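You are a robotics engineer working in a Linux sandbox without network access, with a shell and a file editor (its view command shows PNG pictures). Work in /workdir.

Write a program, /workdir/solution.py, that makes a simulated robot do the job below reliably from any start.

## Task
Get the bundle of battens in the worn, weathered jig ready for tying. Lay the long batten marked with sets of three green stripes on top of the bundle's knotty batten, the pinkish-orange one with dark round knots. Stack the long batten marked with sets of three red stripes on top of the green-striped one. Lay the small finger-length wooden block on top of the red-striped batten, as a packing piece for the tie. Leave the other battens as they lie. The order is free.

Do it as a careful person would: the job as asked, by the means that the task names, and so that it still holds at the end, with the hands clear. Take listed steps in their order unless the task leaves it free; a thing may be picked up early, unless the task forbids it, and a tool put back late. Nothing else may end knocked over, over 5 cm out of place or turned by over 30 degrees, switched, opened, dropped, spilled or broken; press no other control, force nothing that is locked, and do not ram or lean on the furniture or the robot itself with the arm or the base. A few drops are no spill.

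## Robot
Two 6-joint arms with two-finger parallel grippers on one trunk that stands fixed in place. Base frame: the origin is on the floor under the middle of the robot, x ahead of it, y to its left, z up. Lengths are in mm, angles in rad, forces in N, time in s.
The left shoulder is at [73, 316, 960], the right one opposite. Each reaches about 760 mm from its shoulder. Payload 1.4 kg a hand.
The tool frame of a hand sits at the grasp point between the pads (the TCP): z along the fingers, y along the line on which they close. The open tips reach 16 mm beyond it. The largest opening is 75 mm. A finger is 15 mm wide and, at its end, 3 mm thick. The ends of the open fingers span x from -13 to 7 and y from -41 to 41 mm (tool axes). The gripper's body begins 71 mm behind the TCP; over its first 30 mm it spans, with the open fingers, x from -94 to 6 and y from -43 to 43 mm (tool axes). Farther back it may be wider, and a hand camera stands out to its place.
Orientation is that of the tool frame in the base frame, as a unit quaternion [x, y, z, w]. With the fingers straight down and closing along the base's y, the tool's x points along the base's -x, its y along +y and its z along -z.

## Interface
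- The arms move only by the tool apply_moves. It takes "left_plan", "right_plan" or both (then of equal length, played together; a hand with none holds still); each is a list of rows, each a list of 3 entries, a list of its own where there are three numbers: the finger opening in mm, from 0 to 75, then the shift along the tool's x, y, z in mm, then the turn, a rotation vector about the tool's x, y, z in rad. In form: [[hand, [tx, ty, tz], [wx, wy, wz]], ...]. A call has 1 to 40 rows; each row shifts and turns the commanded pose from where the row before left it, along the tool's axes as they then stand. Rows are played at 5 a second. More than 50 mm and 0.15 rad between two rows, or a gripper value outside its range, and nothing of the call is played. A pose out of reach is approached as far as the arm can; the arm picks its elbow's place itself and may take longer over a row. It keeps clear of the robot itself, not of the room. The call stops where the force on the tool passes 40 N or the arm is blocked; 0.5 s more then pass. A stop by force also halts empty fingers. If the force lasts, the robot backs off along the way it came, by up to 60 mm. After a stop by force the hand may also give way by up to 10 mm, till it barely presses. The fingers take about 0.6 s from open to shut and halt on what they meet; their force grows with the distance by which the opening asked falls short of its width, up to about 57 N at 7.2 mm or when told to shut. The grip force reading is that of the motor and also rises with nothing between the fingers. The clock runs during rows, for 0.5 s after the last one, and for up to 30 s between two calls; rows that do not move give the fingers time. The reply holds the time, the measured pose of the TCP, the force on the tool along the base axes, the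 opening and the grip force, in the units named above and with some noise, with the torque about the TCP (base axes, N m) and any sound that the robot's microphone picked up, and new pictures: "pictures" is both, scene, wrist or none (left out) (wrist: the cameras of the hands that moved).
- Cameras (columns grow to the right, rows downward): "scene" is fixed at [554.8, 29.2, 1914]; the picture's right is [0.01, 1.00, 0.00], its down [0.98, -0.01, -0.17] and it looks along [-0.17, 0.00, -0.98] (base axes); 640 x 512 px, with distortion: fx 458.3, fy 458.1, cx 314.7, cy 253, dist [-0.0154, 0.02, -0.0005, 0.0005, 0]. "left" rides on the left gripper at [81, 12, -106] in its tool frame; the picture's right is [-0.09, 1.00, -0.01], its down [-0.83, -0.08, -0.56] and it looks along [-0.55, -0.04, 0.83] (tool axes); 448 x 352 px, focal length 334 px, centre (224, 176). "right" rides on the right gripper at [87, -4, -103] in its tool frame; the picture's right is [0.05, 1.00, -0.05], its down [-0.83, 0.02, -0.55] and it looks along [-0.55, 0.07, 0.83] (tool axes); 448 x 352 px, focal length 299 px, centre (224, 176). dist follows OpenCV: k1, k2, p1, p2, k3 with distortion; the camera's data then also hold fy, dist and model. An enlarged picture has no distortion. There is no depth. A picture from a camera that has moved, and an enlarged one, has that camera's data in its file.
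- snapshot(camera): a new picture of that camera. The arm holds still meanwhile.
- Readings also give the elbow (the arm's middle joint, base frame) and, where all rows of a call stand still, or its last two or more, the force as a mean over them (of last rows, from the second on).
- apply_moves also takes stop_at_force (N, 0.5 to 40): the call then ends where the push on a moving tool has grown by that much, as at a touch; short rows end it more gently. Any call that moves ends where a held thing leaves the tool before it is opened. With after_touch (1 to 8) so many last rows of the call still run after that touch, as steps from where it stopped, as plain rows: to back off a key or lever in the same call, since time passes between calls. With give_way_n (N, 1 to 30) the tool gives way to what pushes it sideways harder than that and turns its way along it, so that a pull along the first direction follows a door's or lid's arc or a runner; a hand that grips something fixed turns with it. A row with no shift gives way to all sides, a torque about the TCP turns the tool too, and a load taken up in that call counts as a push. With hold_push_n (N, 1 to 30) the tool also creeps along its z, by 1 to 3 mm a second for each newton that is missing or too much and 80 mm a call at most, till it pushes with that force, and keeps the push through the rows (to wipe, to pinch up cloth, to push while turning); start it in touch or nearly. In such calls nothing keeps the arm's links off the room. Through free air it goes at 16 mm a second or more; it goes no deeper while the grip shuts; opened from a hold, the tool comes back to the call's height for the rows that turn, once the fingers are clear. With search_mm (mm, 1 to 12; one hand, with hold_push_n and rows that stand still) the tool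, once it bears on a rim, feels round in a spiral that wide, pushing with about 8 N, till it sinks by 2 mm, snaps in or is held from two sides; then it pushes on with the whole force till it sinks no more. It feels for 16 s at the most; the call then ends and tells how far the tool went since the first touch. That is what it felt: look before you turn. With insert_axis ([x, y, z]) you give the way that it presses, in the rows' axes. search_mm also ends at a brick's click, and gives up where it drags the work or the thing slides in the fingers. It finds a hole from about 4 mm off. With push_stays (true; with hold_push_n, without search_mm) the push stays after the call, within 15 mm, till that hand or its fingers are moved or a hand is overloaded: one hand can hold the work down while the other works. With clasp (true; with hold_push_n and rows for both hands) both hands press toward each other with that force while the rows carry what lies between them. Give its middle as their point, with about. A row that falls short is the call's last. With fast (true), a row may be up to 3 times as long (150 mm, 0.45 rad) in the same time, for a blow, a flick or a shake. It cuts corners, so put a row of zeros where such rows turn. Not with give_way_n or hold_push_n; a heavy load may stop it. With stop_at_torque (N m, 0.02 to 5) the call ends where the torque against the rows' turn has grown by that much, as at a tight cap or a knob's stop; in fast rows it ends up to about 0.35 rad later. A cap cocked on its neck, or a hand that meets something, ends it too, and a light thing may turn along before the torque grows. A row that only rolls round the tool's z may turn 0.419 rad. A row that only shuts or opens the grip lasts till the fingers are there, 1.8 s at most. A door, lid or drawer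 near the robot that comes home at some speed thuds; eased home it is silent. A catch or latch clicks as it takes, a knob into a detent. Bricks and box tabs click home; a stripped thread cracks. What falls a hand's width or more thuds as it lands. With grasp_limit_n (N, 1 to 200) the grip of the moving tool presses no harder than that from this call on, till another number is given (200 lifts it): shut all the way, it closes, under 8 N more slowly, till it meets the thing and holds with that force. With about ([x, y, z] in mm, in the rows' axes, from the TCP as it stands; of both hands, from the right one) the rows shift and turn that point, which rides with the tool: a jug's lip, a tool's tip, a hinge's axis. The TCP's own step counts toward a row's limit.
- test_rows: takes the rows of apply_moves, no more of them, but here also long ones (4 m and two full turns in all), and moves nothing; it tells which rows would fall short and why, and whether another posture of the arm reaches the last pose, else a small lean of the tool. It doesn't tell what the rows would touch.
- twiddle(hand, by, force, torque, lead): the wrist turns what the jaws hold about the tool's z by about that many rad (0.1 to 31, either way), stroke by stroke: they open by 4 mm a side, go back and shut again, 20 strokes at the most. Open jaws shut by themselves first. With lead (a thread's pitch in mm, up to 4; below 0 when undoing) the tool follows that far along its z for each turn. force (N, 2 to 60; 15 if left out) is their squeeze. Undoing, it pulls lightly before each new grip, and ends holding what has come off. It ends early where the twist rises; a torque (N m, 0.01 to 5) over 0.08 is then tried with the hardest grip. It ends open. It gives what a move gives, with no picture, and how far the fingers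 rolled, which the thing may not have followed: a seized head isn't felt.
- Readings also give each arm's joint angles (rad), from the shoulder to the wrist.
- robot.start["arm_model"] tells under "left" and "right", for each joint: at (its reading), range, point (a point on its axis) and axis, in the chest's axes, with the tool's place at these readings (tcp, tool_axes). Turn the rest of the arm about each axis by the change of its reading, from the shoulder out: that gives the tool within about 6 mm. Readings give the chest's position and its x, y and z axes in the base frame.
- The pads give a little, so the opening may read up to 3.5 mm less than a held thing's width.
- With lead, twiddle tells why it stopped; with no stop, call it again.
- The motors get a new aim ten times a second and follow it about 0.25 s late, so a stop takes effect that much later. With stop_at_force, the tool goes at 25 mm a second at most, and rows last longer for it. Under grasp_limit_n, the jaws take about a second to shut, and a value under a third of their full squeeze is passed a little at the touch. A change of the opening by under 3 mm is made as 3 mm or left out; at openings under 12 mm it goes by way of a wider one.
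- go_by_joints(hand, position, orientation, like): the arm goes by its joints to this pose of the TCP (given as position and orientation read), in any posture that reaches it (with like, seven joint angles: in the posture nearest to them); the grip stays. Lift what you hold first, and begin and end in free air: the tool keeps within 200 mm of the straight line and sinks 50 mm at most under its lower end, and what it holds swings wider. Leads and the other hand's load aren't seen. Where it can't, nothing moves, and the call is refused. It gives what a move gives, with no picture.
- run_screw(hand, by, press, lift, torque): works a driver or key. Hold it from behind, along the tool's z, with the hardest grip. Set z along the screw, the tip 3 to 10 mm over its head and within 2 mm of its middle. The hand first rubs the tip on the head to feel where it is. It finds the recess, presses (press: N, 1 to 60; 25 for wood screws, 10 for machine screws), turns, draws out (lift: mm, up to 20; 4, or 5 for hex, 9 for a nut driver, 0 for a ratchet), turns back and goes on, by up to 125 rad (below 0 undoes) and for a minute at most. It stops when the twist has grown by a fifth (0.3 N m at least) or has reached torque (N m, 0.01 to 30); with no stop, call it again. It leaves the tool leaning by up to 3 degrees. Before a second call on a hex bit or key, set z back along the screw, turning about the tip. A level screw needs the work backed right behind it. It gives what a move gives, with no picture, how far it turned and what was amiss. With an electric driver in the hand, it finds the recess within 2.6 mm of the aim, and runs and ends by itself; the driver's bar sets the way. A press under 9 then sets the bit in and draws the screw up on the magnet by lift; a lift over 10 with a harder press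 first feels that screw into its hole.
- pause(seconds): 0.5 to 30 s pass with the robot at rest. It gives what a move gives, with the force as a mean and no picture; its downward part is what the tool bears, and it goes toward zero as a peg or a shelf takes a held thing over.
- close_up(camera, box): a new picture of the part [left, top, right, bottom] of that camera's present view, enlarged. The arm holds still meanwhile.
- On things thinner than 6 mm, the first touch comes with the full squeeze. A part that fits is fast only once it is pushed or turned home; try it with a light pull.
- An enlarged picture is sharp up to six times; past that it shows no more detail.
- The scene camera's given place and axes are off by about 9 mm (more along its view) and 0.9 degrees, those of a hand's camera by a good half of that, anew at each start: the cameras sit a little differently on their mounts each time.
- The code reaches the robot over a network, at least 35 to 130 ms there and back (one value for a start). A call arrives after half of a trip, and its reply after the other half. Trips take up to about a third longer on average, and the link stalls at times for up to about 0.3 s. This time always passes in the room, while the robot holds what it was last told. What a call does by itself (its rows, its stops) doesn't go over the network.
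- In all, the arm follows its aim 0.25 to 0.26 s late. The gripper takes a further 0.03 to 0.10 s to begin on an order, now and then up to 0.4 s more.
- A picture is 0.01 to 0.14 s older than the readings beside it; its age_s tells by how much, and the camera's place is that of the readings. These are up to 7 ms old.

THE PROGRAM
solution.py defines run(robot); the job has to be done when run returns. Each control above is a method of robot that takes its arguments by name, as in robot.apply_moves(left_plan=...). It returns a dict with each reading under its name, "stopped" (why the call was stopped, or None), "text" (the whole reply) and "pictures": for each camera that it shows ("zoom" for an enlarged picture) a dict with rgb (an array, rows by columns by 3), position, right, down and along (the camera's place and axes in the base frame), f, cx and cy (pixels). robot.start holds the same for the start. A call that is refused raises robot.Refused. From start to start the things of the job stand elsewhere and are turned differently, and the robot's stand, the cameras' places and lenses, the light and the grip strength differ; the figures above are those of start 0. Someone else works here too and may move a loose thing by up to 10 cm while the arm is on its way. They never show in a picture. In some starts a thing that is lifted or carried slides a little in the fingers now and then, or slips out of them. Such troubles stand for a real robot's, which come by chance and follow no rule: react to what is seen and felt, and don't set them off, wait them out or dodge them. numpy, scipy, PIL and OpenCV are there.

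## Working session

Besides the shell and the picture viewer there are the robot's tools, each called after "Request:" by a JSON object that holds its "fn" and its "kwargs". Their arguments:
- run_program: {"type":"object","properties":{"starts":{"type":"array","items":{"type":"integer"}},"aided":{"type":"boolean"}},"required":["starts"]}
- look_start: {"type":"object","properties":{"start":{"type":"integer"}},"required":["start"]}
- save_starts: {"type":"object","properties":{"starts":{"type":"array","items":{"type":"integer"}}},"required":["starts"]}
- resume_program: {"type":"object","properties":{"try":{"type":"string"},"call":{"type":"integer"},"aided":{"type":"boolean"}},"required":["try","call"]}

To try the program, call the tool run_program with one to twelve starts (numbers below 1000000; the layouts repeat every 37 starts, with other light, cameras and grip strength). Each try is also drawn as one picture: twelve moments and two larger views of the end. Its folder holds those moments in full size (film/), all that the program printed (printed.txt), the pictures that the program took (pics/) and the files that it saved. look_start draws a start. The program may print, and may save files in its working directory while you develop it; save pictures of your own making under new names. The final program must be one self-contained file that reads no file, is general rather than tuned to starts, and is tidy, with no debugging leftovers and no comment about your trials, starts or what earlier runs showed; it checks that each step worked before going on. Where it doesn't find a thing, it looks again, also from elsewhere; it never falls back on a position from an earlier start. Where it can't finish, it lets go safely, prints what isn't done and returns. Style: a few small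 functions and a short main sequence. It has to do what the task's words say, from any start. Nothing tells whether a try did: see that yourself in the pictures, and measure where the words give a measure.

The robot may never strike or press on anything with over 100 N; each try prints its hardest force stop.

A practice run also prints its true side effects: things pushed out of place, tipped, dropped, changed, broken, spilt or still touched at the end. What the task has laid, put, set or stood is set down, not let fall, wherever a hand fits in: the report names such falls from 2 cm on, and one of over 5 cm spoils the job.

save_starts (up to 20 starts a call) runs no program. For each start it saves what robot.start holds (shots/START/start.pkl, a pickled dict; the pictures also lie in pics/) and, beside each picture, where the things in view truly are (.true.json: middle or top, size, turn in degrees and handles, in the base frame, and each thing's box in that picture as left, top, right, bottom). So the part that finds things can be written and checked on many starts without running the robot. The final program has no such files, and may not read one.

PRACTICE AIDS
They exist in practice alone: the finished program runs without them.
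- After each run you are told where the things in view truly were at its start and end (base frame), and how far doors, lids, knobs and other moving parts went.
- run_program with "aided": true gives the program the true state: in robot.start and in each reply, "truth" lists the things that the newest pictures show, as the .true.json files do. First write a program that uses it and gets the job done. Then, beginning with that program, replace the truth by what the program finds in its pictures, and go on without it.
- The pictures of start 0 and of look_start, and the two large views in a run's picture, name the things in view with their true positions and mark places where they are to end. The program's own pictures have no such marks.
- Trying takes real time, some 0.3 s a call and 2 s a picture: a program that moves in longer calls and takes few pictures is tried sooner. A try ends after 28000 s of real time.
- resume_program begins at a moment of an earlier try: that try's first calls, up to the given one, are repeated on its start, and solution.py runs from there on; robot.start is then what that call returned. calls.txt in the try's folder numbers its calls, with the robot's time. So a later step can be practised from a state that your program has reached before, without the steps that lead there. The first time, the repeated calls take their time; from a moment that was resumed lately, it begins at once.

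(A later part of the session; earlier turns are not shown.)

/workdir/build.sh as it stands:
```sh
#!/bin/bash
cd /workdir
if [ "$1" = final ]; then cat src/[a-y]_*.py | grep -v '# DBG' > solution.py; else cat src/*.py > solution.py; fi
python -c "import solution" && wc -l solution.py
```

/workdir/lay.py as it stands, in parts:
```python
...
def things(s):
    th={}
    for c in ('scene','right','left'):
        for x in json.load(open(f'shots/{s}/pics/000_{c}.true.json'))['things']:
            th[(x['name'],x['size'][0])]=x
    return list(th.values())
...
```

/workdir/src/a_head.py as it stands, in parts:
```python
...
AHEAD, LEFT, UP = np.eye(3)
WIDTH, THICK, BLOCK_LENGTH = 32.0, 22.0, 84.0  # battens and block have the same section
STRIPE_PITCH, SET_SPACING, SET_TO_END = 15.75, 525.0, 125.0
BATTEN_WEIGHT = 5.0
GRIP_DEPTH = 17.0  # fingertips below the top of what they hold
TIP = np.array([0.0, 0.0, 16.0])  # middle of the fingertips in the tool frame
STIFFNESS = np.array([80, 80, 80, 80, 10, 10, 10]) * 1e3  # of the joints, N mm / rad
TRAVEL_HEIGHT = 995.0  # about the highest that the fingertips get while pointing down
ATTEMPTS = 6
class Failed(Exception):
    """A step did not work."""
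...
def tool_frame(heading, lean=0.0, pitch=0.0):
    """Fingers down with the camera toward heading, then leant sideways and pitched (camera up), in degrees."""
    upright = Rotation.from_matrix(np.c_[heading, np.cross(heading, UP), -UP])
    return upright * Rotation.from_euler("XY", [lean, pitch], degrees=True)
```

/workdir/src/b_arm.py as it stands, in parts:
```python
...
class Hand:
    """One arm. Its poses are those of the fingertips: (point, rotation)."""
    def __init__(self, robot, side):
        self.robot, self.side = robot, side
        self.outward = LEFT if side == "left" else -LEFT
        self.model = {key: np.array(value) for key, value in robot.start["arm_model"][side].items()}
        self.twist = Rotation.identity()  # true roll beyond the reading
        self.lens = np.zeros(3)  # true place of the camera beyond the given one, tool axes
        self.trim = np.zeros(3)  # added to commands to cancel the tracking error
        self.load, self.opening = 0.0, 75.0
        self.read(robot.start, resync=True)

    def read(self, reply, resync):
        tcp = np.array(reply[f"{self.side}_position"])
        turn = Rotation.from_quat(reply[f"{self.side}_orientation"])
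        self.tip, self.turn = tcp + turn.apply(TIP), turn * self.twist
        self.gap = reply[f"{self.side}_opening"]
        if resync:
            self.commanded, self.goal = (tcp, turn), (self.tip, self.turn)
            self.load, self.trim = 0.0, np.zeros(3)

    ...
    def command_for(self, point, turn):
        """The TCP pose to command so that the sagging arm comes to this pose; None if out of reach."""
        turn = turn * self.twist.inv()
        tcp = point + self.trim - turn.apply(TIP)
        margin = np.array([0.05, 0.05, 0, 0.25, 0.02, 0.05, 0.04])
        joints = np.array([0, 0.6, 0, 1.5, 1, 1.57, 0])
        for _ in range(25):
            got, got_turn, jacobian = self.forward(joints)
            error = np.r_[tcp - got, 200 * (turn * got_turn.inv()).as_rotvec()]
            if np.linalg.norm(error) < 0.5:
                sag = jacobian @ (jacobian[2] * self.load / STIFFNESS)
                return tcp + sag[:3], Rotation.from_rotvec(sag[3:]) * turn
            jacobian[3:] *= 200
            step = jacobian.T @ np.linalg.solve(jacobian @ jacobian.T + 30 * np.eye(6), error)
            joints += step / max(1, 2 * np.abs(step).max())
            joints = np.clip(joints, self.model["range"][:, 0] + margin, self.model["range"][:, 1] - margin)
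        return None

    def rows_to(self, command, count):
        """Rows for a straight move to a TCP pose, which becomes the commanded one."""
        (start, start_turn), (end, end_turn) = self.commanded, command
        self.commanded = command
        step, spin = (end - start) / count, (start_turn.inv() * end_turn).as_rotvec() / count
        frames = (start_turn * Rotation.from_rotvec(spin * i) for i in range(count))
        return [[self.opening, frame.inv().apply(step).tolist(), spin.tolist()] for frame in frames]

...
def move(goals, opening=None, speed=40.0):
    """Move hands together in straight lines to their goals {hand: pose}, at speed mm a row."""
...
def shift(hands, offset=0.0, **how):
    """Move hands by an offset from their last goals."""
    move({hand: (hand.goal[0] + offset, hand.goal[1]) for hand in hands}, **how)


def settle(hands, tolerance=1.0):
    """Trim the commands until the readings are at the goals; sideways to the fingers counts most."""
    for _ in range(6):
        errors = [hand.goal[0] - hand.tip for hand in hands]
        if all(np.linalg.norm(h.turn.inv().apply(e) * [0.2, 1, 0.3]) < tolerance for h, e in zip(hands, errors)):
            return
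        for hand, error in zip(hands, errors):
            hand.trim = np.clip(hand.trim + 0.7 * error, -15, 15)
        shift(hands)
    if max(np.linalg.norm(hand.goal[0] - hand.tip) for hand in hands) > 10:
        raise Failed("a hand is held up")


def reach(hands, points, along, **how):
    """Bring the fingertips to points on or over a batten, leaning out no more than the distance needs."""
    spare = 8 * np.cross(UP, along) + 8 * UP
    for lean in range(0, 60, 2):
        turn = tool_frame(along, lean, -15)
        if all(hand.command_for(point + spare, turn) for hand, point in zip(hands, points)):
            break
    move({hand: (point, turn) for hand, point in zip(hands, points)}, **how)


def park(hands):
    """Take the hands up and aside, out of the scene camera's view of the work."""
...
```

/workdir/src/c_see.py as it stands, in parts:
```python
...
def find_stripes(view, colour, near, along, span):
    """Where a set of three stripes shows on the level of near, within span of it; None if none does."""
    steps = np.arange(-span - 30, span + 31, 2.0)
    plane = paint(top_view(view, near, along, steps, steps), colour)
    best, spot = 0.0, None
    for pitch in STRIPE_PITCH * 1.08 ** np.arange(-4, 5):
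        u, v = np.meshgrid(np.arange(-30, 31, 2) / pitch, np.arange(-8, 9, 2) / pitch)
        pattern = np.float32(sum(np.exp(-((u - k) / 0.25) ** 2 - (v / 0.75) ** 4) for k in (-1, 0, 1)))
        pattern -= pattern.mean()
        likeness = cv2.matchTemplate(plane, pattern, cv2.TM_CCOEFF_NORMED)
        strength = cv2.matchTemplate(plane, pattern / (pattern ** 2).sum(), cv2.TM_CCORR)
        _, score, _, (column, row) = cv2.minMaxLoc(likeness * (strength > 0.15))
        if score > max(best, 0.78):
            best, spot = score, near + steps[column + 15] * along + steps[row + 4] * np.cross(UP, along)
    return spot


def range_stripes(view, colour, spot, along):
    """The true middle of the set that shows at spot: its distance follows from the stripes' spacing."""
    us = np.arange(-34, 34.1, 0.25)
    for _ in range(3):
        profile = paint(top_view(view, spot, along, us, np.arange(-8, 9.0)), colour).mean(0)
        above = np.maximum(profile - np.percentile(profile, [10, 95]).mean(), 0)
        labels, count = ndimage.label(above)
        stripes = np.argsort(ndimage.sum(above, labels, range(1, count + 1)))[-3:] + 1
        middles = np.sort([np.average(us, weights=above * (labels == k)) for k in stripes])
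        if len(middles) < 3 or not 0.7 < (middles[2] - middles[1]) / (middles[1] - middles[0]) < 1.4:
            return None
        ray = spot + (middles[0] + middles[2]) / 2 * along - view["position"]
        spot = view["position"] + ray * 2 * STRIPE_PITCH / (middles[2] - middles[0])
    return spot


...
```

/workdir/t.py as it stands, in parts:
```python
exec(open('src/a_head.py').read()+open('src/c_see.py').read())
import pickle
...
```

View /workdir/start0/pics/000_scene.png

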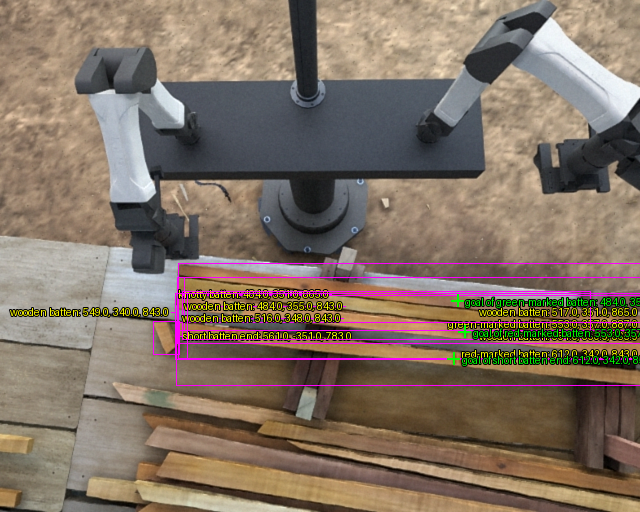

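```bash
cd /workdir && python lay.py; ls runs/008_start0 runs/008_start0/film; tail -n 45 runs/008_start0/log.txt | cut -c1-260
```

```text
0 block [ 30. 162. -57.] red [ -7. 128.   1.]
1 block [213. 138. -61.] red [ -5. 128.   1.]
2 block [40. 99. 10.] red [ -7. 129.   1.]
3 block [259.  92.  -8.] red [-22. 137.  -1.]
4 block [211.  94.  65.] red [ -5. 128.   0.]
5 block [-25.  78. -65.] red [ -6. 128.   1.]
6 block [-21.  33.  -5.] red [ -6. 128.   1.]
7 block [273.  44.  48.] red [ -5. 128.   0.]
8 block [ 61.  45. -82.] red [ -6. 129.   1.]
9 block [133. -20. -13.] red [ -4. 128.   0.]
10 block [303.  11. -46.] red [ -6. 129.   1.]
11 block [144. -24.  62.] red [ 27. 217.  -1.]
12 block [ 80.  61. -89.] red [ -5. 128.   1.]
13 block [177.  -1.  -2.] red [-113.  156.   -1.]
14 block [-39.  50. -37.] red [-47. 149.   3.]
15 block [299.  15.  59.] red [ 37. 173.   0.]
16 block [ 37.  94. -19.] red [-23. 179.  -1.]
17 block [ 92. 101.   4.] red [ -6. 129.   1.]
18 block [-81. -35. -39.] red [-44. 158.   1.]
19 block [110.  28.  81.] red [ -6. 128.   1.]
20 block [180.  20. -23.] red [ -5. 128.   1.]
21 block [ 94.  59. -37.] red [-45. 177.   4.]
22 block [-45. -34.   8.] red [ 73. 143.   1.]
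23 block [223. 233. -77.] red [ -6. 129.   0.]
24 block [383.  21.  37.] red [ -6. 128.   1.]
25 block [257.   8. -55.] red [ -6. 129.   0.]
26 block [ 55. 228. -86.] red [ -6. 128.   1.]
27 block [265.  86.  77.] red [-29. 118.   0.]
28 block [ 52. 172.  85.] red [ 62. 201.  -1.]
29 block [ 17. 105. -36.] red [ -6. 129.   1.]
30 block [114.   6. -64.] red [ -4. 129.   0.]
31 block [-57.  77.  36.] red [-88. 173.   3.]
32 block [145.  72.  25.] red [ -7. 128.   1.]
33 block [154.  38.  30.] red [ -7. 169.   2.]
34 block [ 39. -13. -78.] red [ 21. 161.   2.]
35 block [-75.  -6. -41.] red [-40. 199.  -4.]
36 block [ 35. -20. -43.] red [ -6. 129.   1.]
runs/008_start0:
calls.txt
film
film.png
log.txt
pics
printed.txt
solution.py
views.pkl

runs/008_start0/film:
00_0s.png
01_6s.png
02_17s.png
03_22s.png
04_28s.png
05_38s.png
06_43s.png
07_55s.png
08_60s.png
09_67s.png
10_78s.png
11_82s.png
  mv shift<set_down<carry_batten | l [489.6 376.1 878.6] e[ 0.7 -1.3  0.5] r[-0.9 -0.3  0.1] ln0 g31.9 | r [ 421.5 -155.7  873.3] e[ 0.1 -1.6  5. ] r[0.4 1.1 0.5] ln0 g31.9
  mv shift<set_down<carry_batten | l [489.6 376.1 878.6] e[ 1.2 -1.2  0.7] r[-0.8 -0.3  0.1] ln0 g45.7 | r [ 421.5 -155.7  873.3] e[ 3.4 -1.   4.6] r[0.3 0.4 0.4] ln0 g45.7
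  mv shift<set_down<carry_batten | l [489.6 376.1 913.6] e[-3.6 -1.6 -8.7] r[-0.7  1.  -0. ] ln0 g45.7 | r [ 421.5 -155.7  908.3] e[-1.5 -0.4 -8.7] r[-0.2  0.8  0.2] ln0 g45.7
  mv reach<hover<measure_batten | l [485.8 346.4 925.6] e[-1.6 -2.9 -7.7] r[-0.7  0.8 -0.3] ln0 g74.9 | r [ 417.7 -185.5  920.3] e[ 2.4  1.3 -3.6] r[-0.1  0.  -0.3] ln0 g74.9
view 24 left
view 25 right
error green [[ 2.   1.4  0.5]
 [ 1.7 -0.4  2.1]]
  mv park<search_batten | l [484.1 343.5 965. ] e[-0.9 -1.  -2.6] r[-0.6 -0.  -0.1] ln0 g74.9
  mv park<search_batten | r [ 420.1 -184.2  995. ] e[-1.7  0.1 -1.5] r[-0.  -0.4  0. ] ln0 g74.9
  mv park<search_batten | l [330. 350. 995.] e[ 1.6  0.7 -2.4] r[0.5 0.1 0.3] ln0 g74.9 | r [ 330. -350.  995.] e[ 2.4 -0.  -1.1] r[0.4 0.2 0.5] ln0 g74.9
  mv park<search_batten | l [170. 520. 995.] e[-3.4 -1.3  0.7] r[0.2 0.5 0.3] ln0 g74.9 | r [ 170. -520.  995.] e[0.  1.3 1.3] r[ 0.1  0.3 -0.3] ln0 g74.9
view 26 scene
view 27 scene
  mv search_batten | l [330. 350. 995.] e[-0.1 -3.5 -0.9] r[-0.  -0.3 -0. ] ln0 g74.9 | r [ 330. -350.  995.] e[-0.7  1.7  1. ] r[0.3 0.1 0.1] ln0 g74.9
  mv reach<hover<measure_batten | l [600.2 241.2 971.6] e[0.8 2.  4.7] r[-0.2 -0.7 -0.1] ln-20 g74.9 | r [ 541.7 -285.3  971.6] e[-0.9 -2.6  1.5] r[ 0.   0.3 -0.4] ln-20 g74.9
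view 28 left
view 29 right
  mv reach<hover<measure_batten | l [611.3 304.1 899.9] e[1.  3.3 7. ] r[ 0.2 -0.6  0.2] ln-14 g74.9 | r [ 548.4 -226.7  891.9] e[-0.7  0.3  1.2] r[0.2 0.1 0.3] ln-14 g74.9
view 30 left
view 31 right
error red [[  2.4 126.1 -66.5]
 [  0.6 134.8 -69.9]]
  mv reach<take_batten<lay_batten | l [615.4 355.2 863.6] e[ 1.5 -1.4  5.5] r[ 0.2 -0.5  0.2] ln-12 g47.9 | r [ 554.5 -175.5  856.5] e[-3.5 -0.4  0.6] r[-0.   0.   0.4] ln-12 g47.9
  mv shift<settle<take_batten | l [615.4 355.2 863.6] e[-3.3 -1.3 -9.8] r[0.  1.1 0.2] ln-12 g47.9 | r [ 554.5 -175.5  856.5] e[1.5 1.  2.2] r[ 0.1 -0.5  0.4] ln-12 g47.9
  mv shift<settle<take_batten | l [615.4 355.2 863.6] e[3.2 0.2 9.6] r[ 0.2 -0.9  0.4] ln-12 g47.9 | r [ 554.5 -175.5  856.5] e[1.8 0.2 2.3] r[ 0.1 -0.5  0.4] ln-12 g47.9
  mv shift<settle<take_batten | l [615.4 355.2 863.6] e[ -4.    0.2 -11.9] r[0.  1.2 0.3] ln-12 g47.9 | r [ 554.5 -175.5  856.5] e[0.7 0.4 0.5] r[ 0.  -0.4  0.4] ln-12 g47.9
  mv shift<settle<take_batten | l [615.4 355.2 863.6] e[ 3.4  0.9 11. ] r[ 0.3 -0.9  0.4] ln-12 g47.9 | r [ 554.5 -175.5  856.5] e[0.7 0.4 0.5] r[ 0.  -0.4  0.4] ln-12 g47.9
  mv shift<settle<take_batten | l [615.4 355.2 863.6] e[ -4.9   0.1 -13.8] r[0.  1.5 0.3] ln-12 g47.9 | r [ 554.5 -175.5  856.5] e[-0.3  0.4 -0.6] r[ 0.2 -0.2  0.2] ln-12 g47.9
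  mv shift<settle<take_batten | l [615.4 355.2 863.6] e[ 4.1  1.6 10.9] r[ 0.2 -0.8  0.3] ln-12 g47.9 | r [ 554.5 -175.5  856.5] e[-0.2 -0.  -0.5] r[ 0.2 -0.2  0.1] ln-12 g47.9
Traceback (most recent call last):
  File "solution.py", line 464, in run
    with contextlib.redirect_stdout(out): _run(robot)
                                          ~~~~^^^^^^^
  File "solution.py", line 440, in run
    red = lay_batten(hands, "red", red, green)
  File "solution.py", line 426, in lay_batten
    take_batten(hands, line)
    ~~~~~~~~~~~^^^^^^^^^^^^^
  File "solution.py", line 383, in take_batten
    settle(hands, 1.5)
    ~~~~~~^^^^^^^^^^^^
  File "solution.py", line 153, in settle
    raise Failed("a hand is held up")
<run_path>.Failed: a hand is held up
```

View /workdir/pics/lay.png

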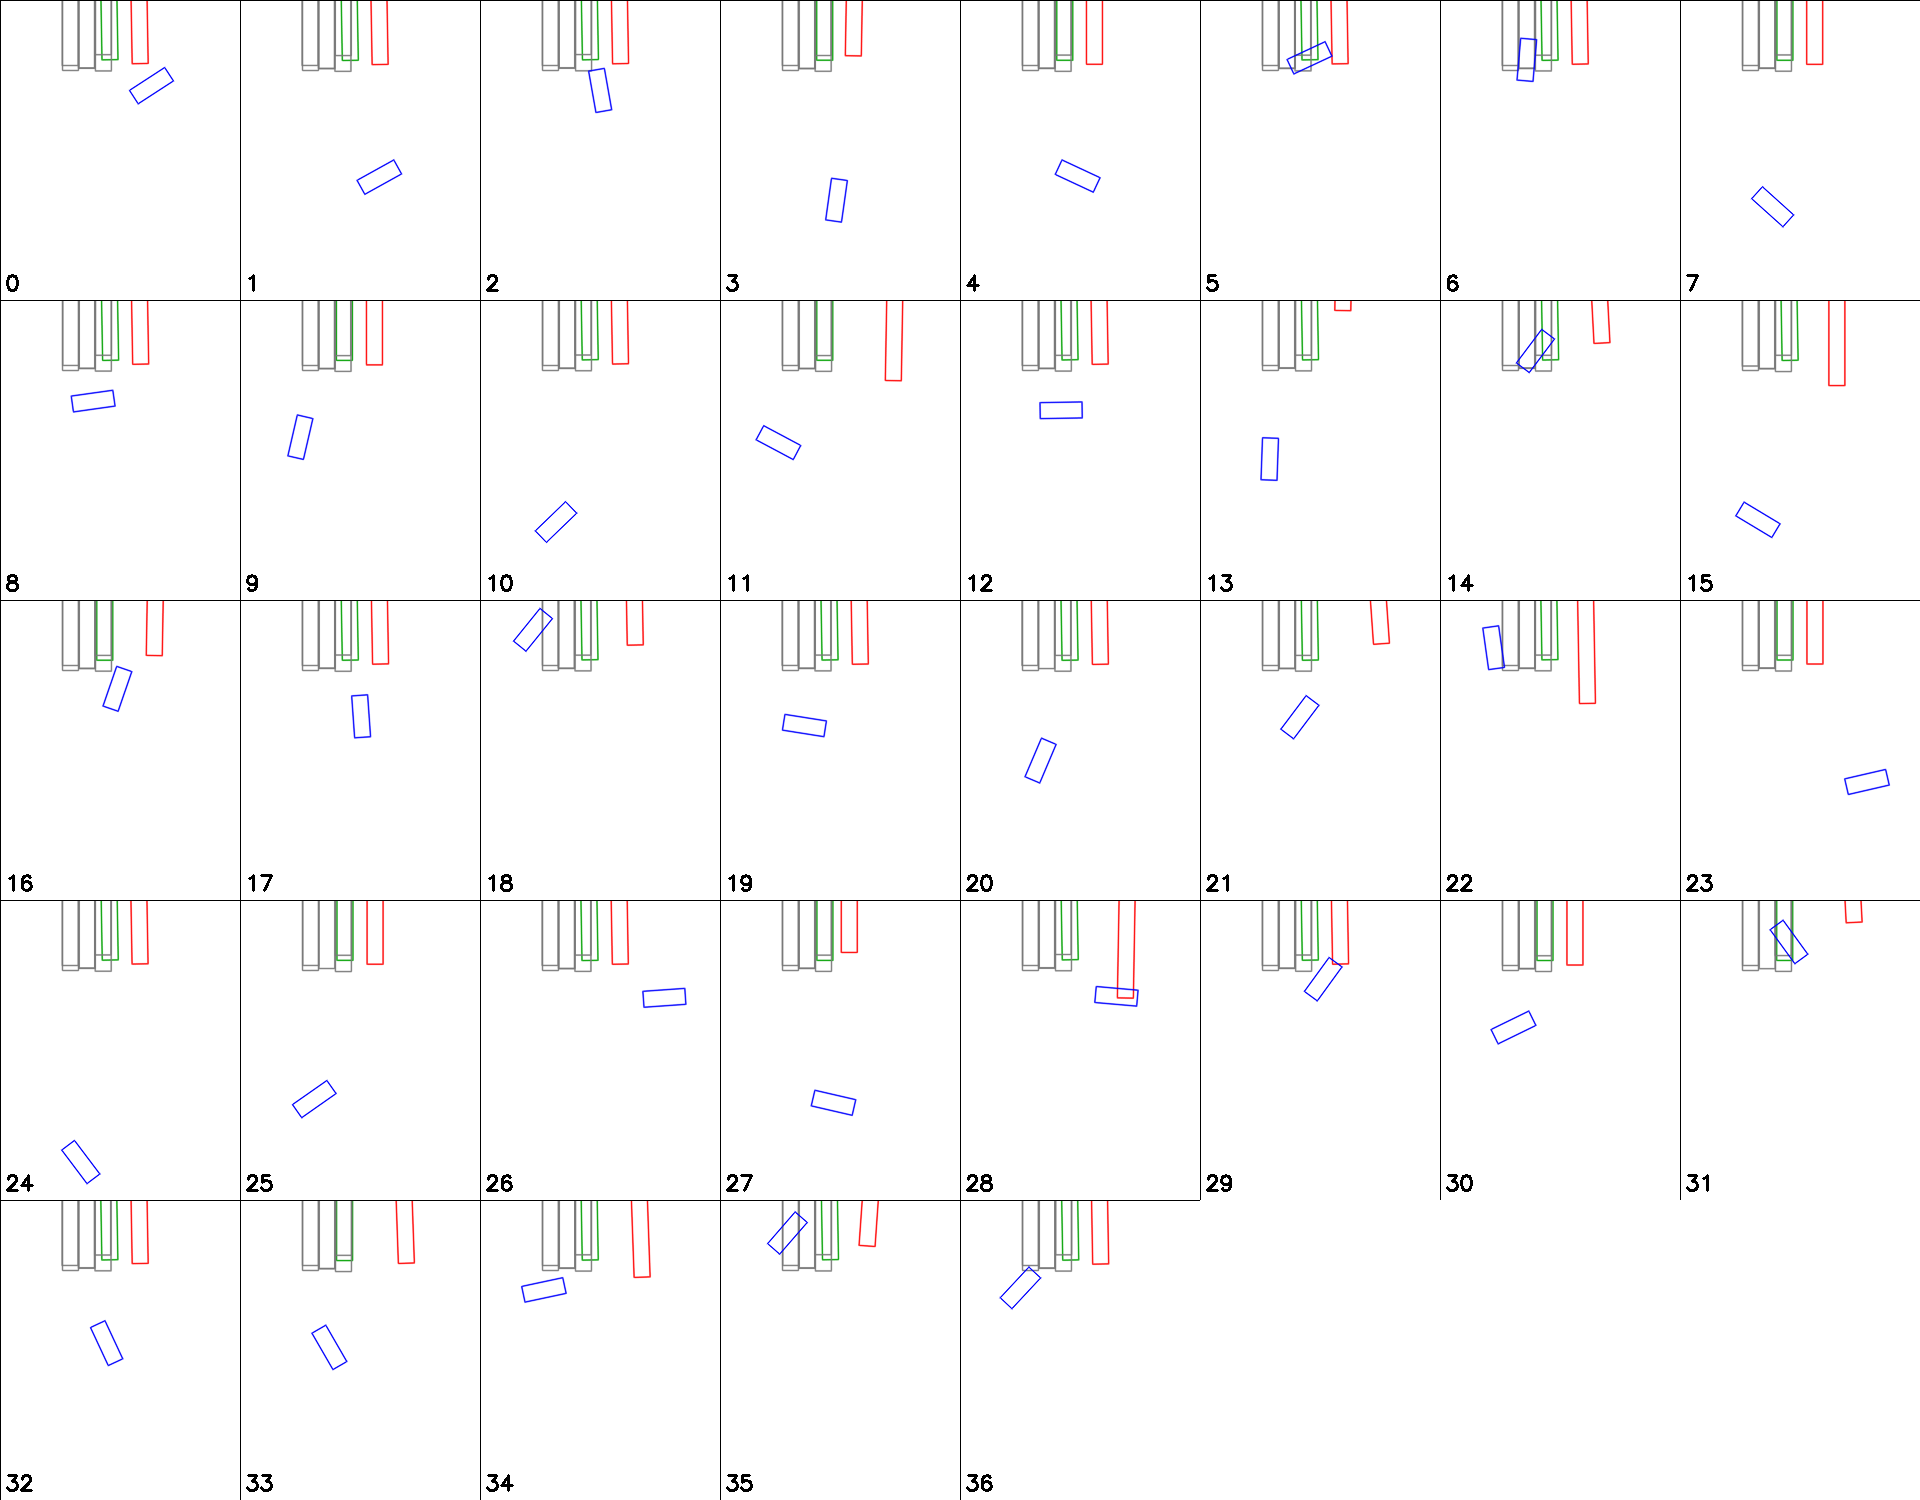

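```bash
cd /workdir && cat src/a_head.py src/b_arm.py > solution.py && cat >> solution.py <<'E'
np.set_printoptions(precision=1, suppress=True, linewidth=200)
def run(robot):
    hands = Hand(robot, "left"), Hand(robot, "right")
    park(hands)
    h = hands[0]
    move({h: (np.array([330,350,995.]), tool_frame(-AHEAD))})
    P = np.array([600, 355, 935.])
    reach([h], [P+20*UP], -LEFT)
    reach([h], [P], -LEFT, speed=15)
    T = h.goal[1]
    def rd(tag):
        out=[h.tip-P]
        for i in range(2):
            h.read(robot.pause(seconds=0.5), False); out.append(h.tip-P)
        print(tag, *[o[[0,2]] for o in out])
    rd('arr')
    def go(dzs):
        rows=[]
        for dz in dzs: rows+=h.rows_to(h.command_for(P+dz*UP,T),1)
        h.read(robot.apply_moves(left_plan=rows+[[75,[0,0,0],[0,0,0]]]),False)
    cur=0
    for n in (1,3,6):
        for z in (-4,3,-4,0):
            go(np.linspace(cur,z,n+1)[1:]); cur=z; rd(f'n{n} z{z}')
    for n in (2,4,8):
        for z in (20,0,-20,0):
            s=np.linspace(0,1,n+1)[1:]; s=s*s*(3-2*s)
            go(cur+(z-cur)*s); cur=z; rd(f'ease n{n} z{z}')
E
```

```text
(no output)
```

Request:
{"fn": "run_program", "kwargs": {"starts": [0]}}

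```text
start 0: the program ran to its end; ended at 104 s after 81 calls; force stops 0; side effects: none; picture: runs/009_start0/film.png
truly, at the start (base frame, mm): green-marked batten middle [553.0, 357.0, 887.0], turned -96.0 degrees; knotty batten middle [484.0, 351.0, 865.0], turned -97.0 degrees; red-marked batten middle [612.0, 342.0, 843.0], turned -96.0 degrees; short batten end middle [561.0, -351.0, 783.0], turned 26.0 degrees; wooden batten middle [484.0, 355.0, 843.0], turned -97.0 degrees; wooden batten middle [517.0, 351.0, 865.0], turned -97.0 degrees; wooden batten middle [516.0, 348.0, 843.0], turned -97.0 degrees; wooden batten middle [551.0, 359.0, 865.0], turned -97.0 degrees; wooden batten middle [549.0, 340.0, 843.0], turned -97.0 degrees
truly, at the end (base frame, mm): green-marked batten middle [553.0, 357.0, 887.0], turned -96.0 degrees; knotty batten middle [484.0, 351.0, 865.0], turned -97.0 degrees; red-marked batten middle [612.0, 342.0, 843.0], turned -96.0 degrees; short batten end middle [561.0, -351.0, 783.0], turned 26.0 degrees; wooden batten middle [551.0, 359.0, 865.0], turned -97.0 degrees; wooden batten middle [517.0, 351.0, 865.0], turned -97.0 degrees; wooden batten middle [549.0, 340.0, 843.0], turned -97.0 degrees; wooden batten middle [516.0, 348.0, 843.0], turned -97.0 degrees; wooden batten middle [484.0, 355.0, 843.0], turned -97.0 degrees; wooden batten middle [814.0, 274.0, 783.0], turned -99.0 degrees; wooden batten middle [841.0, 363.0, 805.0], turned -99.0 degrees; wooden batten middle [879.0, 292.0, 783.0], turned -99.0 degrees; wooden batten middle [910.0, 305.0, 805.0], turned -100.0 degrees; wooden batten middle [947.0, 350.0, 827.0], turned -98.0 degrees; wooden batten middle [890.0, 440.0, 805.0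], turned -100.0 degrees; wooden batten middle [953.0, 280.0, 783.0], turned -96.0 degrees
arr [-0.1  5.1] [-0.1  5.1] [-0.1  5.1]
n1 z-4 [0.4 1.7] [0.4 1.7] [0.4 1.7]
n1 z3 [-0.7  7. ] [-0.7  7. ] [-0.7  7. ]
n1 z-4 [0.7 3. ] [0.7 2.9] [0.7 2.9]
n1 z0 [-0.   3.5] [-0.   3.5] [-0.   3.5]
n3 z-4 [-1.4 -6.3] [-1.4 -6.3] [-1.4 -6.3]
n3 z3 [-1.4  1.5] [-1.4  1.5] [-1.4  1.5]
n3 z-4 [-1.5 -4.6] [-1.5 -4.6] [-1.5 -4.6]
n3 z0 [-1.3 -1.9] [-1.3 -1.9] [-1.3 -1.9]
n6 z-4 [-0.8 -3.6] [-0.8 -3.6] [-0.8 -3.6]
n6 z3 [-0.6  4.4] [-0.6  4.4] [-0.6  4.4]
n6 z-4 [-2.3 -8.8] [-2.3 -8.9] [-2.3 -8.9]
n6 z0 [-1.  -1.5] [-1.  -1.5] [-1.  -1.5]
ease n2 z20 [ 1.8 26.2] [ 1.8 26.2] [ 1.8 26.2]
ease n2 z0 [-2.1 -7.3] [-2.1 -7.3] [-2.1 -7.3]
ease n2 z-20 [ -1.6 -23.1] [ -1.6 -23.1] [ -1.6 -23.1]
ease n2 z0 [-1.1  1.8] [-1.1  1.8] [-1.1  1.8]
ease n4 z20 [ 0.1 24.6] [ 0.1 24.6] [ 0.1 24.6]
ease n4 z0 [-1.7 -7.5] [-1.7 -7.5] [-1.7 -7.5]
ease n4 z-20 [ -2.5 -23.3] [ -2.5 -23.3] [ -2.5 -23.3]
ease n4 z0 [-0.3  3.8] [-0.3  3.8] [-0.3  3.8]
ease n8 z20 [-1.2 22.7] [-1.2 22.7] [-1.2 22.7]
ease n8 z0 [-1.3 -7.7] [-1.3 -7.7] [-1.3 -7.7]
ease n8 z-20 [ -2.2 -23.1] [ -2.2 -23.1] [ -2.2 -23.1]
ease n8 z0 [-0.4  2.4] [-0.4  2.4] [-0.4  2.4]
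```

```bash
cd /workdir && cat src/a_head.py src/b_arm.py | sed 's/^                sag = jacobian/                self.q = joints.copy(); sag = jacobian/' > solution.py && cat >> solution.py <<'E'
np.set_printoptions(precision=1, suppress=True, linewidth=200)
def run(robot):
    hands = Hand(robot, "left"), Hand(robot, "right")
    park(hands)
    h = hands[0]
    move({h: (np.array([330,350,995.]), tool_frame(-AHEAD))})
    f=open('log.txt','w')
    for P in (np.array([600, 355, 935.]), np.array([490, 355, 935.])):
      reach([h], [P+20*UP], -LEFT)
      T = h.goal[1]
      def go(p,t,n):
        c=h.command_for(p,t); qc=h.q
        r=robot.apply_moves(left_plan=h.rows_to(c,n)+[[75,[0,0,0],[0,0,0]]]); h.read(r,False)
        h.command_for(h.tip,h.turn)
        return np.int32(1000*qc[[0,1,3,4,5,6]]), np.int32(1000*(h.q-qc)[[0,1,3,4,5,6]])
      for n in (1,3):
        for d in ([0,0,0],[0,0,-20],[-30,0,0],[0,0,10]):
            G=P+d; tr=np.zeros(3); rt=np.zeros(3)
            for i in range(4):
                qc,qe=go(G+tr,Rotation.from_rotvec(rt)*T,3 if i==0 else n)
                e=h.tip-G; re=(h.turn*T.inv()).as_rotvec()
                print(n,d,i,'e',e,'r',np.degrees(re),qc,qe,file=f)
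                tr-=.8*e; rt-=.8*re
E
```

```text
(no output)
```

Request:
{"fn": "run_program", "kwargs": {"starts": [0]}}

```text
start 0: the program ran to its end; ended at 92 s after 71 calls; force stops 0; side effects: none; picture: runs/010_start0/film.png
truly, at the start (base frame, mm): green-marked batten middle [553.0, 357.0, 887.0], turned -96.0 degrees; knotty batten middle [484.0, 351.0, 865.0], turned -97.0 degrees; red-marked batten middle [612.0, 342.0, 843.0], turned -96.0 degrees; short batten end middle [561.0, -351.0, 783.0], turned 26.0 degrees; wooden batten middle [484.0, 355.0, 843.0], turned -97.0 degrees; wooden batten middle [517.0, 351.0, 865.0], turned -97.0 degrees; wooden batten middle [516.0, 348.0, 843.0], turned -97.0 degrees; wooden batten middle [551.0, 359.0, 865.0], turned -97.0 degrees; wooden batten middle [549.0, 340.0, 843.0], turned -97.0 degrees
truly, at the end (base frame, mm): green-marked batten middle [553.0, 357.0, 887.0], turned -96.0 degrees; knotty batten middle [484.0, 351.0, 865.0], turned -97.0 degrees; red-marked batten middle [612.0, 342.0, 843.0], turned -96.0 degrees; short batten end middle [561.0, -351.0, 783.0], turned 26.0 degrees; wooden batten middle [517.0, 351.0, 865.0], turned -97.0 degrees; wooden batten middle [551.0, 359.0, 865.0], turned -97.0 degrees; wooden batten middle [484.0, 355.0, 843.0], turned -97.0 degrees; wooden batten middle [516.0, 348.0, 843.0], turned -97.0 degrees; wooden batten middle [549.0, 340.0, 843.0], turned -97.0 degrees; wooden batten middle [814.0, 274.0, 783.0], turned -99.0 degrees; wooden batten middle [841.0, 363.0, 805.0], turned -99.0 degrees; wooden batten middle [879.0, 292.0, 783.0], turned -99.0 degrees; wooden batten middle [910.0, 305.0, 805.0], turned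 -100.0 degrees
```

```bash
cd /workdir && cat runs/010_start0/log.txt | tr -s ' '
```

```text
1 [0, 0, 0] 0 e [-1.5 0.8 -7.7] r [-0.4 0.9 -0.3] [-103 809 838 1154 1799 1469] [-4 9 8 -4 -8 -7]
1 [0, 0, 0] 1 e [-0.8 0.3 -2.5] r [-0.3 0.3 0.1] [-100 802 829 1158 1805 1474] [ -5 10 10 -2 -11 -4]
1 [0, 0, 0] 2 e [0.2 0.4 0.1] r [0.4 0.2 0.1] [ -98 800 827 1157 1809 1474] [-3 16 -3 6 -2 -3]
1 [0, 0, 0] 3 e [1.1 1.2 1.2] r [ 0.3 -0.2 0.1] [ -99 794 838 1150 1803 1473] [-4 16 -7 5 0 -4]
1 [0, 0, -20] 0 e [-2.7 0.5 -1.6] r [0.2 0.3 0.1] [-103 792 949 1061 1799 1469] [ 0 -7 17 -4 4 0]
1 [0, 0, -20] 1 e [-0.1 -0.1 2.3] r [ 0.1 -0.3 0.1] [-103 798 934 1064 1795 1468] [ 0 -14 20 -7 4 1]
1 [0, 0, -20] 2 e [-0.1 0.1 2.3] r [ 0.1 -0.3 0.1] [-104 804 929 1067 1795 1467] [ 0 -20 25 -10 5 2]
1 [0, 0, -20] 3 e [ 1.2 -0.1 0.9] r [ 0.1 -0.1 0. ] [-104 811 924 1070 1794 1466] [ 1 -15 15 -6 5 2]
1 [-30, 0, 0] 0 e [-0.7 -1.2 -4.7] r [0. 0.8 0.2] [-110 640 1124 1035 1797 1462] [ 3 13 -7 10 4 6]
1 [-30, 0, 0] 1 e [-0.6 -1.3 -3.6] r [-0.1 0.2 -0.1] [-113 630 1130 1027 1793 1457] [ 4 10 6 0 2 5]
1 [-30, 0, 0] 2 e [ 0.4 0.3 -0.8] r [0.1 0. 0. ] [-115 630 1120 1034 1794 1457] [ 4 12 3 0 3 5]
1 [-30, 0, 0] 3 e [ 0.4 0.3 -0.7] r [0.1 0. 0. ] [-115 628 1120 1035 1794 1457] [ 4 14 2 -1 4 5]
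1 [0, 0, 10] 0 e [0.6 1. 2.8] r [ 0.2 -0.5 -0.3] [-103 822 774 1205 1799 1469] [-1 -8 7 -9 0 -6]
1 [0, 0, 10] 1 e [0.6 1.2 2.7] r [ 0.1 -0.3 0.1] [-102 829 768 1213 1799 1474] [-3 -8 0 -5 0 -6]
1 [0, 0, 10] 2 e [-1.6 0.2 -0.9] r [-0.1 0.5 0.1] [-101 831 773 1211 1798 1475] [-3 -3 -6 6 0 -4]
1 [0, 0, 10] 3 e [-0.8 0. -0.6] r [-0.1 0.3 0.1] [-100 827 779 1201 1799 1474] [-3 -1 -8 10 0 -2]
3 [0, 0, 0] 0 e [-1.5 0.9 -4.4] r [-0.2 1. 0.2] [-103 809 838 1154 1799 1469] [ -2 16 -17 18 0 1]
3 [0, 0, 0] 1 e [-0.4 0.4 -5.2] r [-0. 0.3 0. ] [-102 796 851 1140 1799 1467] [-2 13 5 0 0 1]
3 [0, 0, 0] 2 e [0.8 0.8 0.3] r [ 0.1 -0.1 0. ] [-101 797 835 1152 1799 1468] [-3 14 -1 1 0 0]
3 [0, 0, 0] 3 e [0.4 0.5 0.3] r [ 0.1 -0.2 0.1] [-100 795 838 1152 1799 1469] [-3 12 1 -1 0 0]
3 [0, 0, -20] 0 e [-2. 0.8 -1.9] r [-0.1 0.6 0.2] [-103 792 949 1061 1799 1469] [-1 3 -2 9 0 0]
3 [0, 0, -20] 1 e [-0.8 0.9 -1.4] r [0. 0.3 0.1] [-102 789 950 1053 1799 1468] [-2 6 -4 12 1 0]
3 [0, 0, -20] 2 e [-0.3 0.3 -1.4] r [0.1 0. 0. ] [-101 786 953 1049 1798 1468] [-2 4 4 5 2 0]
3 [0, 0, -20] 3 e [-0. 0. -1.1] r [-0. -0.1 -0. ] [-101 787 946 1054 1797 1468] [-2 2 10 0 1 0]
3 [-30, 0, 0] 0 e [-1.2 -0.8 -6.6] r [-0.1 0.7 0.2] [-110 640 1124 1035 1797 1462] [ 1 7 10 -4 0 4]
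3 [-30, 0, 0] 1 e [ 0.6 -0. -0.9] r [0. 0.3 0.2] [-111 635 1116 1039 1797 1458] [ 2 15 -5 7 2 7]
3 [-30, 0, 0] 2 e [ 1.3 0.1 -0.4] r [ 0.1 -0.1 -0.1] [-112 627 1127 1030 1795 1455] [ 2 16 -5 1 2 5]
3 [-30, 0, 0] 3 e [-0.1 -0.3 -0.4] r [ 0.1 0. -0.1] [-112 625 1129 1032 1794 1456] [ 3 15 -3 1 3 4]
3 [0, 0, 10] 0 e [0.3 1.1 2.4] r [ 0.1 -0.4 0.1] [-103 822 774 1205 1799 1469] [-1 -6 4 -5 1 0]
3 [0, 0, 10] 1 e [-0.8 0.7 0.3] r [-0. -0.1 -0. ] [-102 828 770 1209 1798 1469] [ -3 -12 14 -9 0 -2]
3 [0, 0, 10] 2 e [0.9 0.2 2.3] r [-0. -0.2 0.1] [-101 833 761 1214 1798 1471] [-3 -8 0 -2 0 -1]
3 [0, 0, 10] 3 e [-0.8 0.2 -2.3] r [-0.1 0.4 -0. ] [-100 831 772 1208 1799 1470] [-4 -5 4 -2 -2 -2]
1 [0, 0, 0] 0 e [-0.9 -2.5 -3.9] r [-0.2 0.7 -0. ] [-118 603 1132 1339 1826 1448] [ 4 8 0 4 -1 4]
1 [0, 0, 0] 1 e [-0.5 -1.4 -3.2] r [-0.1 0.6 -0. ] [-121 596 1131 1335 1828 1444] [ 6 16 -2 8 -2 6]
1 [0, 0, 0] 2 e [ 0.9 -0.1 -0.4] r [-0.1 -0.2 -0.1] [-124 589 1134 1331 1828 1442] [ 5 14 0 2 -4 2]
1 [0, 0, 0] 3 e [0.6 0.2 0.3] r [-0. -0.3 -0.1] [-123 589 1133 1335 1830 1445] [ 4 11 3 -3 -5 0]
1 [0, 0, -20] 0 e [-1.3 -0.8 0.6] r [-0. 0.1 -0.1] [-118 600 1216 1258 1826 1448] [ 1 -5 5 0 0 0]
1 [0, 0, -20] 1 e [-0.8 -0.4 -0. ] r [-0. 0.1 -0.1] [-119 604 1211 1258 1827 1449] [ 1 -6 9 -1 -1 -1]
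1 [0, 0, -20] 2 e [-0.6 -0.3 0.2] r [ 0. -0.1 0.1] [-119 606 1208 1258 1827 1450] [ 2 -9 13 -2 0 0]
1 [0, 0, -20] 3 e [ 0.9 -0.4 1.3] r [-0. -0.3 0. ] [-120 609 1204 1260 1827 1448] [ 2 -11 10 -3 -2 1]
1 [-30, 0, 0] 0 e [ 2.6 -1.8 -3.3] r [0. 0.1 0.2] [-127 468 1339 1264 1826 1439] [ 5 12 -5 -3 1 10]
1 [-30, 0, 0] 1 e [ 1. -1. -1.8] r [ 0. 0.2 -0.2] [-131 459 1343 1267 1824 1431] [ 7 16 -6 -4 2 7]
1 [-30, 0, 0] 2 e [-1.8 0.4 -0.4] r [ 0. 0.1 -0.1] [-134 453 1344 1269 1824 1432] [ 5 9 3 -6 2 4]
1 [-30, 0, 0] 3 e [-1.8 0.3 -0.5] r [ 0. 0.1 -0. ] [-133 458 1337 1271 1823 1434] [ 5 5 11 -9 3 4]
1 [0, 0, 10] 0 e [0.1 0.7 2.5] r [ 0. -0.4 -0.1] [-118 608 1085 1381 1826 1448] [-1 -6 0 -1 0 -2]
1 [0, 0, 10] 1 e [ 0.5 -0. 2.4] r [ 0. -0.5 -0.1] [-117 613 1084 1382 1826 1450] [ -1 -13 4 -6 0 -3]
1 [0, 0, 10] 2 e [-0.2 -0.2 -0.2] r [ 0. 0.1 -0.1] [-117 620 1081 1387 1827 1452] [ 0 -10 2 -3 0 -4]
1 [0, 0, 10] 3 e [ 0. -0.4 -0.2] r [-0.1 -0. 0.4] [-117 618 1082 1385 1826 1452] [ 0 -10 3 -2 0 3]
3 [0, 0, 0] 0 e [-0.3 0.3 -0.5] r [-0.1 0.2 0.2] [-118 603 1132 1339 1826 1448] [-1 2 -2 3 0 3]
3 [0, 0, 0] 1 e [ 0.1 0.6 -1.7] r [-0. 0.2 0.1] [-117 601 1134 1336 1826 1445] [-2 6 -3 2 0 2]
3 [0, 0, 0] 2 e [ 0.1 0.2 -1.8] r [-0.1 0.3 0.1] [-116 598 1135 1336 1827 1445] [-3 11 -5 4 -2 3]
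3 [0, 0, 0] 3 e [-0. 0. -1.8] r [-0.1 0.3 0.1] [-115 593 1137 1334 1828 1445] [-3 16 -7 6 -3 4]
3 [0, 0, -20] 0 e [-0.2 0.6 -2. ] r [-0. 0.4 0.1] [-118 600 1216 1258 1826 1448] [-1 7 -3 3 0 0]
3 [0, 0, -20] 1 e [-0.1 0.2 -1.9] r [-0. 0.4 0.1] [-116 595 1219 1255 1826 1448] [-1 13 -7 6 0 1]
3 [0, 0, -20] 2 e [-0.4 -0.1 -2.4] r [-0.1 0.1 -0. ] [-116 589 1223 1252 1826 1447] [-2 12 0 0 -2 0]
3 [0, 0, -20] 3 e [-0.7 -0.5 -2.3] r [ 0.1 0.2 -0.1] [-115 588 1217 1257 1828 1447] [ 0 13 7 -4 0 1]
3 [-30, 0, 0] 0 e [ 1.2 -1.5 -3.5] r [0.1 0.4 0.1] [-127 468 1339 1264 1826 1439] [ 5 11 -3 0 3 7]
3 [-30, 0, 0] 1 e [ 0.6 -0.1 -2.9] r [0.1 0.5 0.1] [-131 459 1341 1265 1823 1433] [ 6 21 -9 3 5 10]
3 [-30, 0, 0] 2 e [-0.5 -0.2 0.2] r [ 0.2 -0.1 0.2] [-133 450 1346 1262 1820 1430] [ 8 15 -3 1 8 15]
3 [-30, 0, 0] 3 e [-0.9 -0. 0.1] r [-0.2 -0.1 -0.3] [-134 452 1343 1263 1817 1425] [ 5 10 3 -3 4 7]
3 [0, 0, 10] 0 e [-1.6 1.4 1.2] r [-0.1 -0.4 0. ] [-118 608 1085 1381 1826 1448] [ -5 -14 18 -11 -3 -4]
3 [0, 0, 10] 1 e [ 0.2 -1. 1.6] r [-0.1 -0.5 -0. ] [-114 620 1069 1391 1829 1452] [ -3 -22 26 -18 -5 -2]
3 [0, 0, 10] 2 e [ 0.7 -0.2 0.8] r [ 0.1 0. -0. ] [-114 628 1060 1398 1831 1451] [ -1 -15 13 -10 -2 -1]
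3 [0, 0, 10] 3 e [ 0.6 -0. 0.8] r [ 0.1 0. -0. ] [-116 625 1069 1393 1830 1450] [ 0 -12 6 -5 0 0]
```

```bash
cd /workdir && python - <<'E'
import re
def sub(f,a,b):
    s=open(f).read(); assert s.count(a)==1,(f,a,s.count(a)); open(f,'w').write(s.replace(a,b))
f='src/a_head.py'
sub(f,'STRIPE_PITCH, SET_SPACING, SET_TO_END = 15.75, 525.0, 125.0\n','STRIPE_PITCH = {"left": 15.6, "right": 15.9}  # in the middle set and the end set, where the hands work\nSET_SPACING, SET_TO_END = 525.0, 145.0  # from set to set, and on to the end of the bundle\n')
sub(f,'GRIP_DEPTH = 17.0','GRIP_DEPTH = 15.0')
f='src/b_arm.py'
sub(f,'self.trim = np.zeros(3)  # added to commands to cancel the tracking error','self.trim = np.zeros(6)  # shift and turn added to commands to cancel the tracking error')
sub(f,'self.load, self.trim = 0.0, np.zeros(3)','self.load, self.trim = 0.0, np.zeros(6)')
sub(f,'''        turn = turn * self.twist.inv()
        tcp = point + self.trim - turn.apply(TIP)''','''        turn = Rotation.from_rotvec(self.trim[3:]) * turn * self.twist.inv()
        tcp = point + self.trim[:3] - turn.apply(TIP)''')
s=open(f).read()
a=s.index('def settle'); b=s.index('def reach')
s=s[:a]+'''def settle(hands, tolerance):
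    """Trim the commands until the readings are at the goals; the way that the fingers close counts most."""
    for _ in range(5):
        errors = {hand: np.r_[hand.goal[0] - hand.tip, (hand.goal[1] * hand.turn.inv()).as_rotvec()] for hand in hands}
        if all(np.linalg.norm(h.turn.inv().apply(e[:3]) * [0.3, 1, 0.5]) < tolerance for h, e in errors.items()):
            return
        for hand, error in errors.items():
            hand.trim = np.clip(hand.trim + 0.7 * error, -TRIM_LIMIT, TRIM_LIMIT)
        shift(hands, speed=2)
    if max(np.linalg.norm(hand.goal[0] - hand.tip) for hand in hands) > 10:
        raise Failed("a hand is held up")


'''+s[b:]
open(f,'w').write(s)
sub('src/a_head.py','TRAVEL_HEIGHT =','TRIM_LIMIT = np.array([10, 10, 15, 0.025, 0.025, 0.025])\nTRAVEL_HEIGHT =')
f='src/c_see.py'
sub(f,'for pitch in STRIPE_PITCH * 1.08','for pitch in STRIPE_PITCH["left"] * 1.08')
sub(f,'def range_stripes(view, colour, spot, along):','def range_stripes(view, colour, spot, along, pitch):')
sub(f,'ray * 2 * STRIPE_PITCH /','ray * 2 * pitch /')
sub('src/d_batten.py','range_stripes(view, colour, spot, along)','range_stripes(view, colour, spot, along, STRIPE_PITCH[hand.side])')
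E
cat > sub.py <<'E'
def sub(f,a,b):
    f='/workdir/src/'+f; s=open(f).read(); assert s.count(a)==1,(f,a,s.count(a)); open(f,'w').write(s.replace(a,b))
def setdef(f,name,text):
    "replace top-level def name by text (may hold several defs, or be empty)"
    import re
    f='/workdir/src/'+f; s=open(f).read(); a=s.index(f'def {name}(');  b=s.index('\n\n\n',a)+3
    open(f,'w').write(s[:a]+(text.strip('\n')+'\n\n\n' if text else '')+s[b:])
E
cat > t_lean.py <<'E'
import pickle,types,numpy as np,solution as S
from lay import things
def hands(s):
    r=types.SimpleNamespace(start=pickle.load(open(f'shots/{s}/start.pkl','rb')))
    return S.Hand(r,'left'),S.Hand(r,'right')
def thing(s,n):
    k=[x for x in things(s) if x['name'].startswith(n)][0]; a=np.radians(k['yaw']); u=np.array([np.cos(a),np.sin(a),0])
    return np.array(k['centre'],float),u
def lean(H,pts,u):
    out=[]
    for h,p in zip(H,pts):
        out.append(next((l for l in range(0,60,2) if h.command_for(p+8*np.cross(S.UP,u)+8*S.UP,S.tool_frame(u,l,-15))),99))
    return out
if __name__=='__main__':
  for s in range(37):
    H=hands(s); k,u=thing(s,'knot'); r,ur=thing(s,'red'); v=np.cross(S.UP,u)
    L=lambda p,u:lean(H,[p,p+525*u],u)
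    print(s,'red',L(r,ur),'stage',L(k+128*v-22*S.UP,u),'stack',L(k+70*S.UP,u),end=' | ' if s%2==0 else '\n')
E
./build.sh && python t_lean.py
```

```text
469 solution.py
0 red [10, 0] stage [10, 0] stack [0, 0] | 1 red [0, 2] stage [0, 0] stack [0, 0]
2 red [8, 10] stage [8, 8] stack [0, 0] | 3 red [4, 0] stage [2, 0] stack [0, 0]
4 red [2, 2] stage [2, 2] stack [0, 0] | 5 red [0, 4] stage [0, 0] stack [0, 0]
6 red [6, 0] stage [4, 0] stack [0, 0] | 7 red [2, 14] stage [2, 14] stack [0, 0]
8 red [14, 8] stage [14, 6] stack [0, 0] | 9 red [0, 2] stage [0, 0] stack [0, 0]
10 red [2, 16] stage [2, 14] stack [0, 0] | 11 red [18, 16] stage [0, 0] stack [0, 0]
12 red [6, 0] stage [6, 0] stack [0, 0] | 13 red [4, 6] stage [0, 0] stack [0, 0]
14 red [10, 24] stage [4, 8] stack [0, 0] | 15 red [14, 6] stage [6, 0] stack [0, 0]
16 red [6, 12] stage [0, 2] stack [0, 0] | 17 red [6, 6] stage [6, 4] stack [0, 0]
18 red [18, 22] stage [10, 10] stack [0, 0] | 19 red [0, 10] stage [0, 6] stack [0, 0]
20 red [0, 12] stage [0, 8] stack [0, 0] | 21 red [20, 40] stage [8, 18] stack [0, 0]
22 red [14, 12] stage [10, 10] stack [0, 0] | 23 red [0, 2] stage [0, 2] stack [0, 0]
24 red [0, 0] stage [0, 0] stack [0, 0] | 25 red [0, 0] stage [0, 0] stack [0, 0]
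26 red [0, 16] stage [0, 14] stack [0, 0] | 27 red [0, 2] stage [0, 2] stack [0, 0]
28 red [14, 22] stage [0, 10] stack [0, 0] | 29 red [2, 0] stage [0, 0] stack [0, 0]
30 red [0, 0] stage [0, 0] stack [0, 0] | 31 red [12, 36] stage [0, 12] stack [0, 0]
32 red [0, 8] stage [0, 6] stack [0, 0] | 33 red [12, 22] stage [2, 8] stack [0, 0]
34 red [12, 20] stage [4, 10] stack [0, 0] | 35 red [30, 12] stage [12, 0] stack [0, 0]
36 red [2, 12] stage [2, 8] stack [0, 0] | 
```

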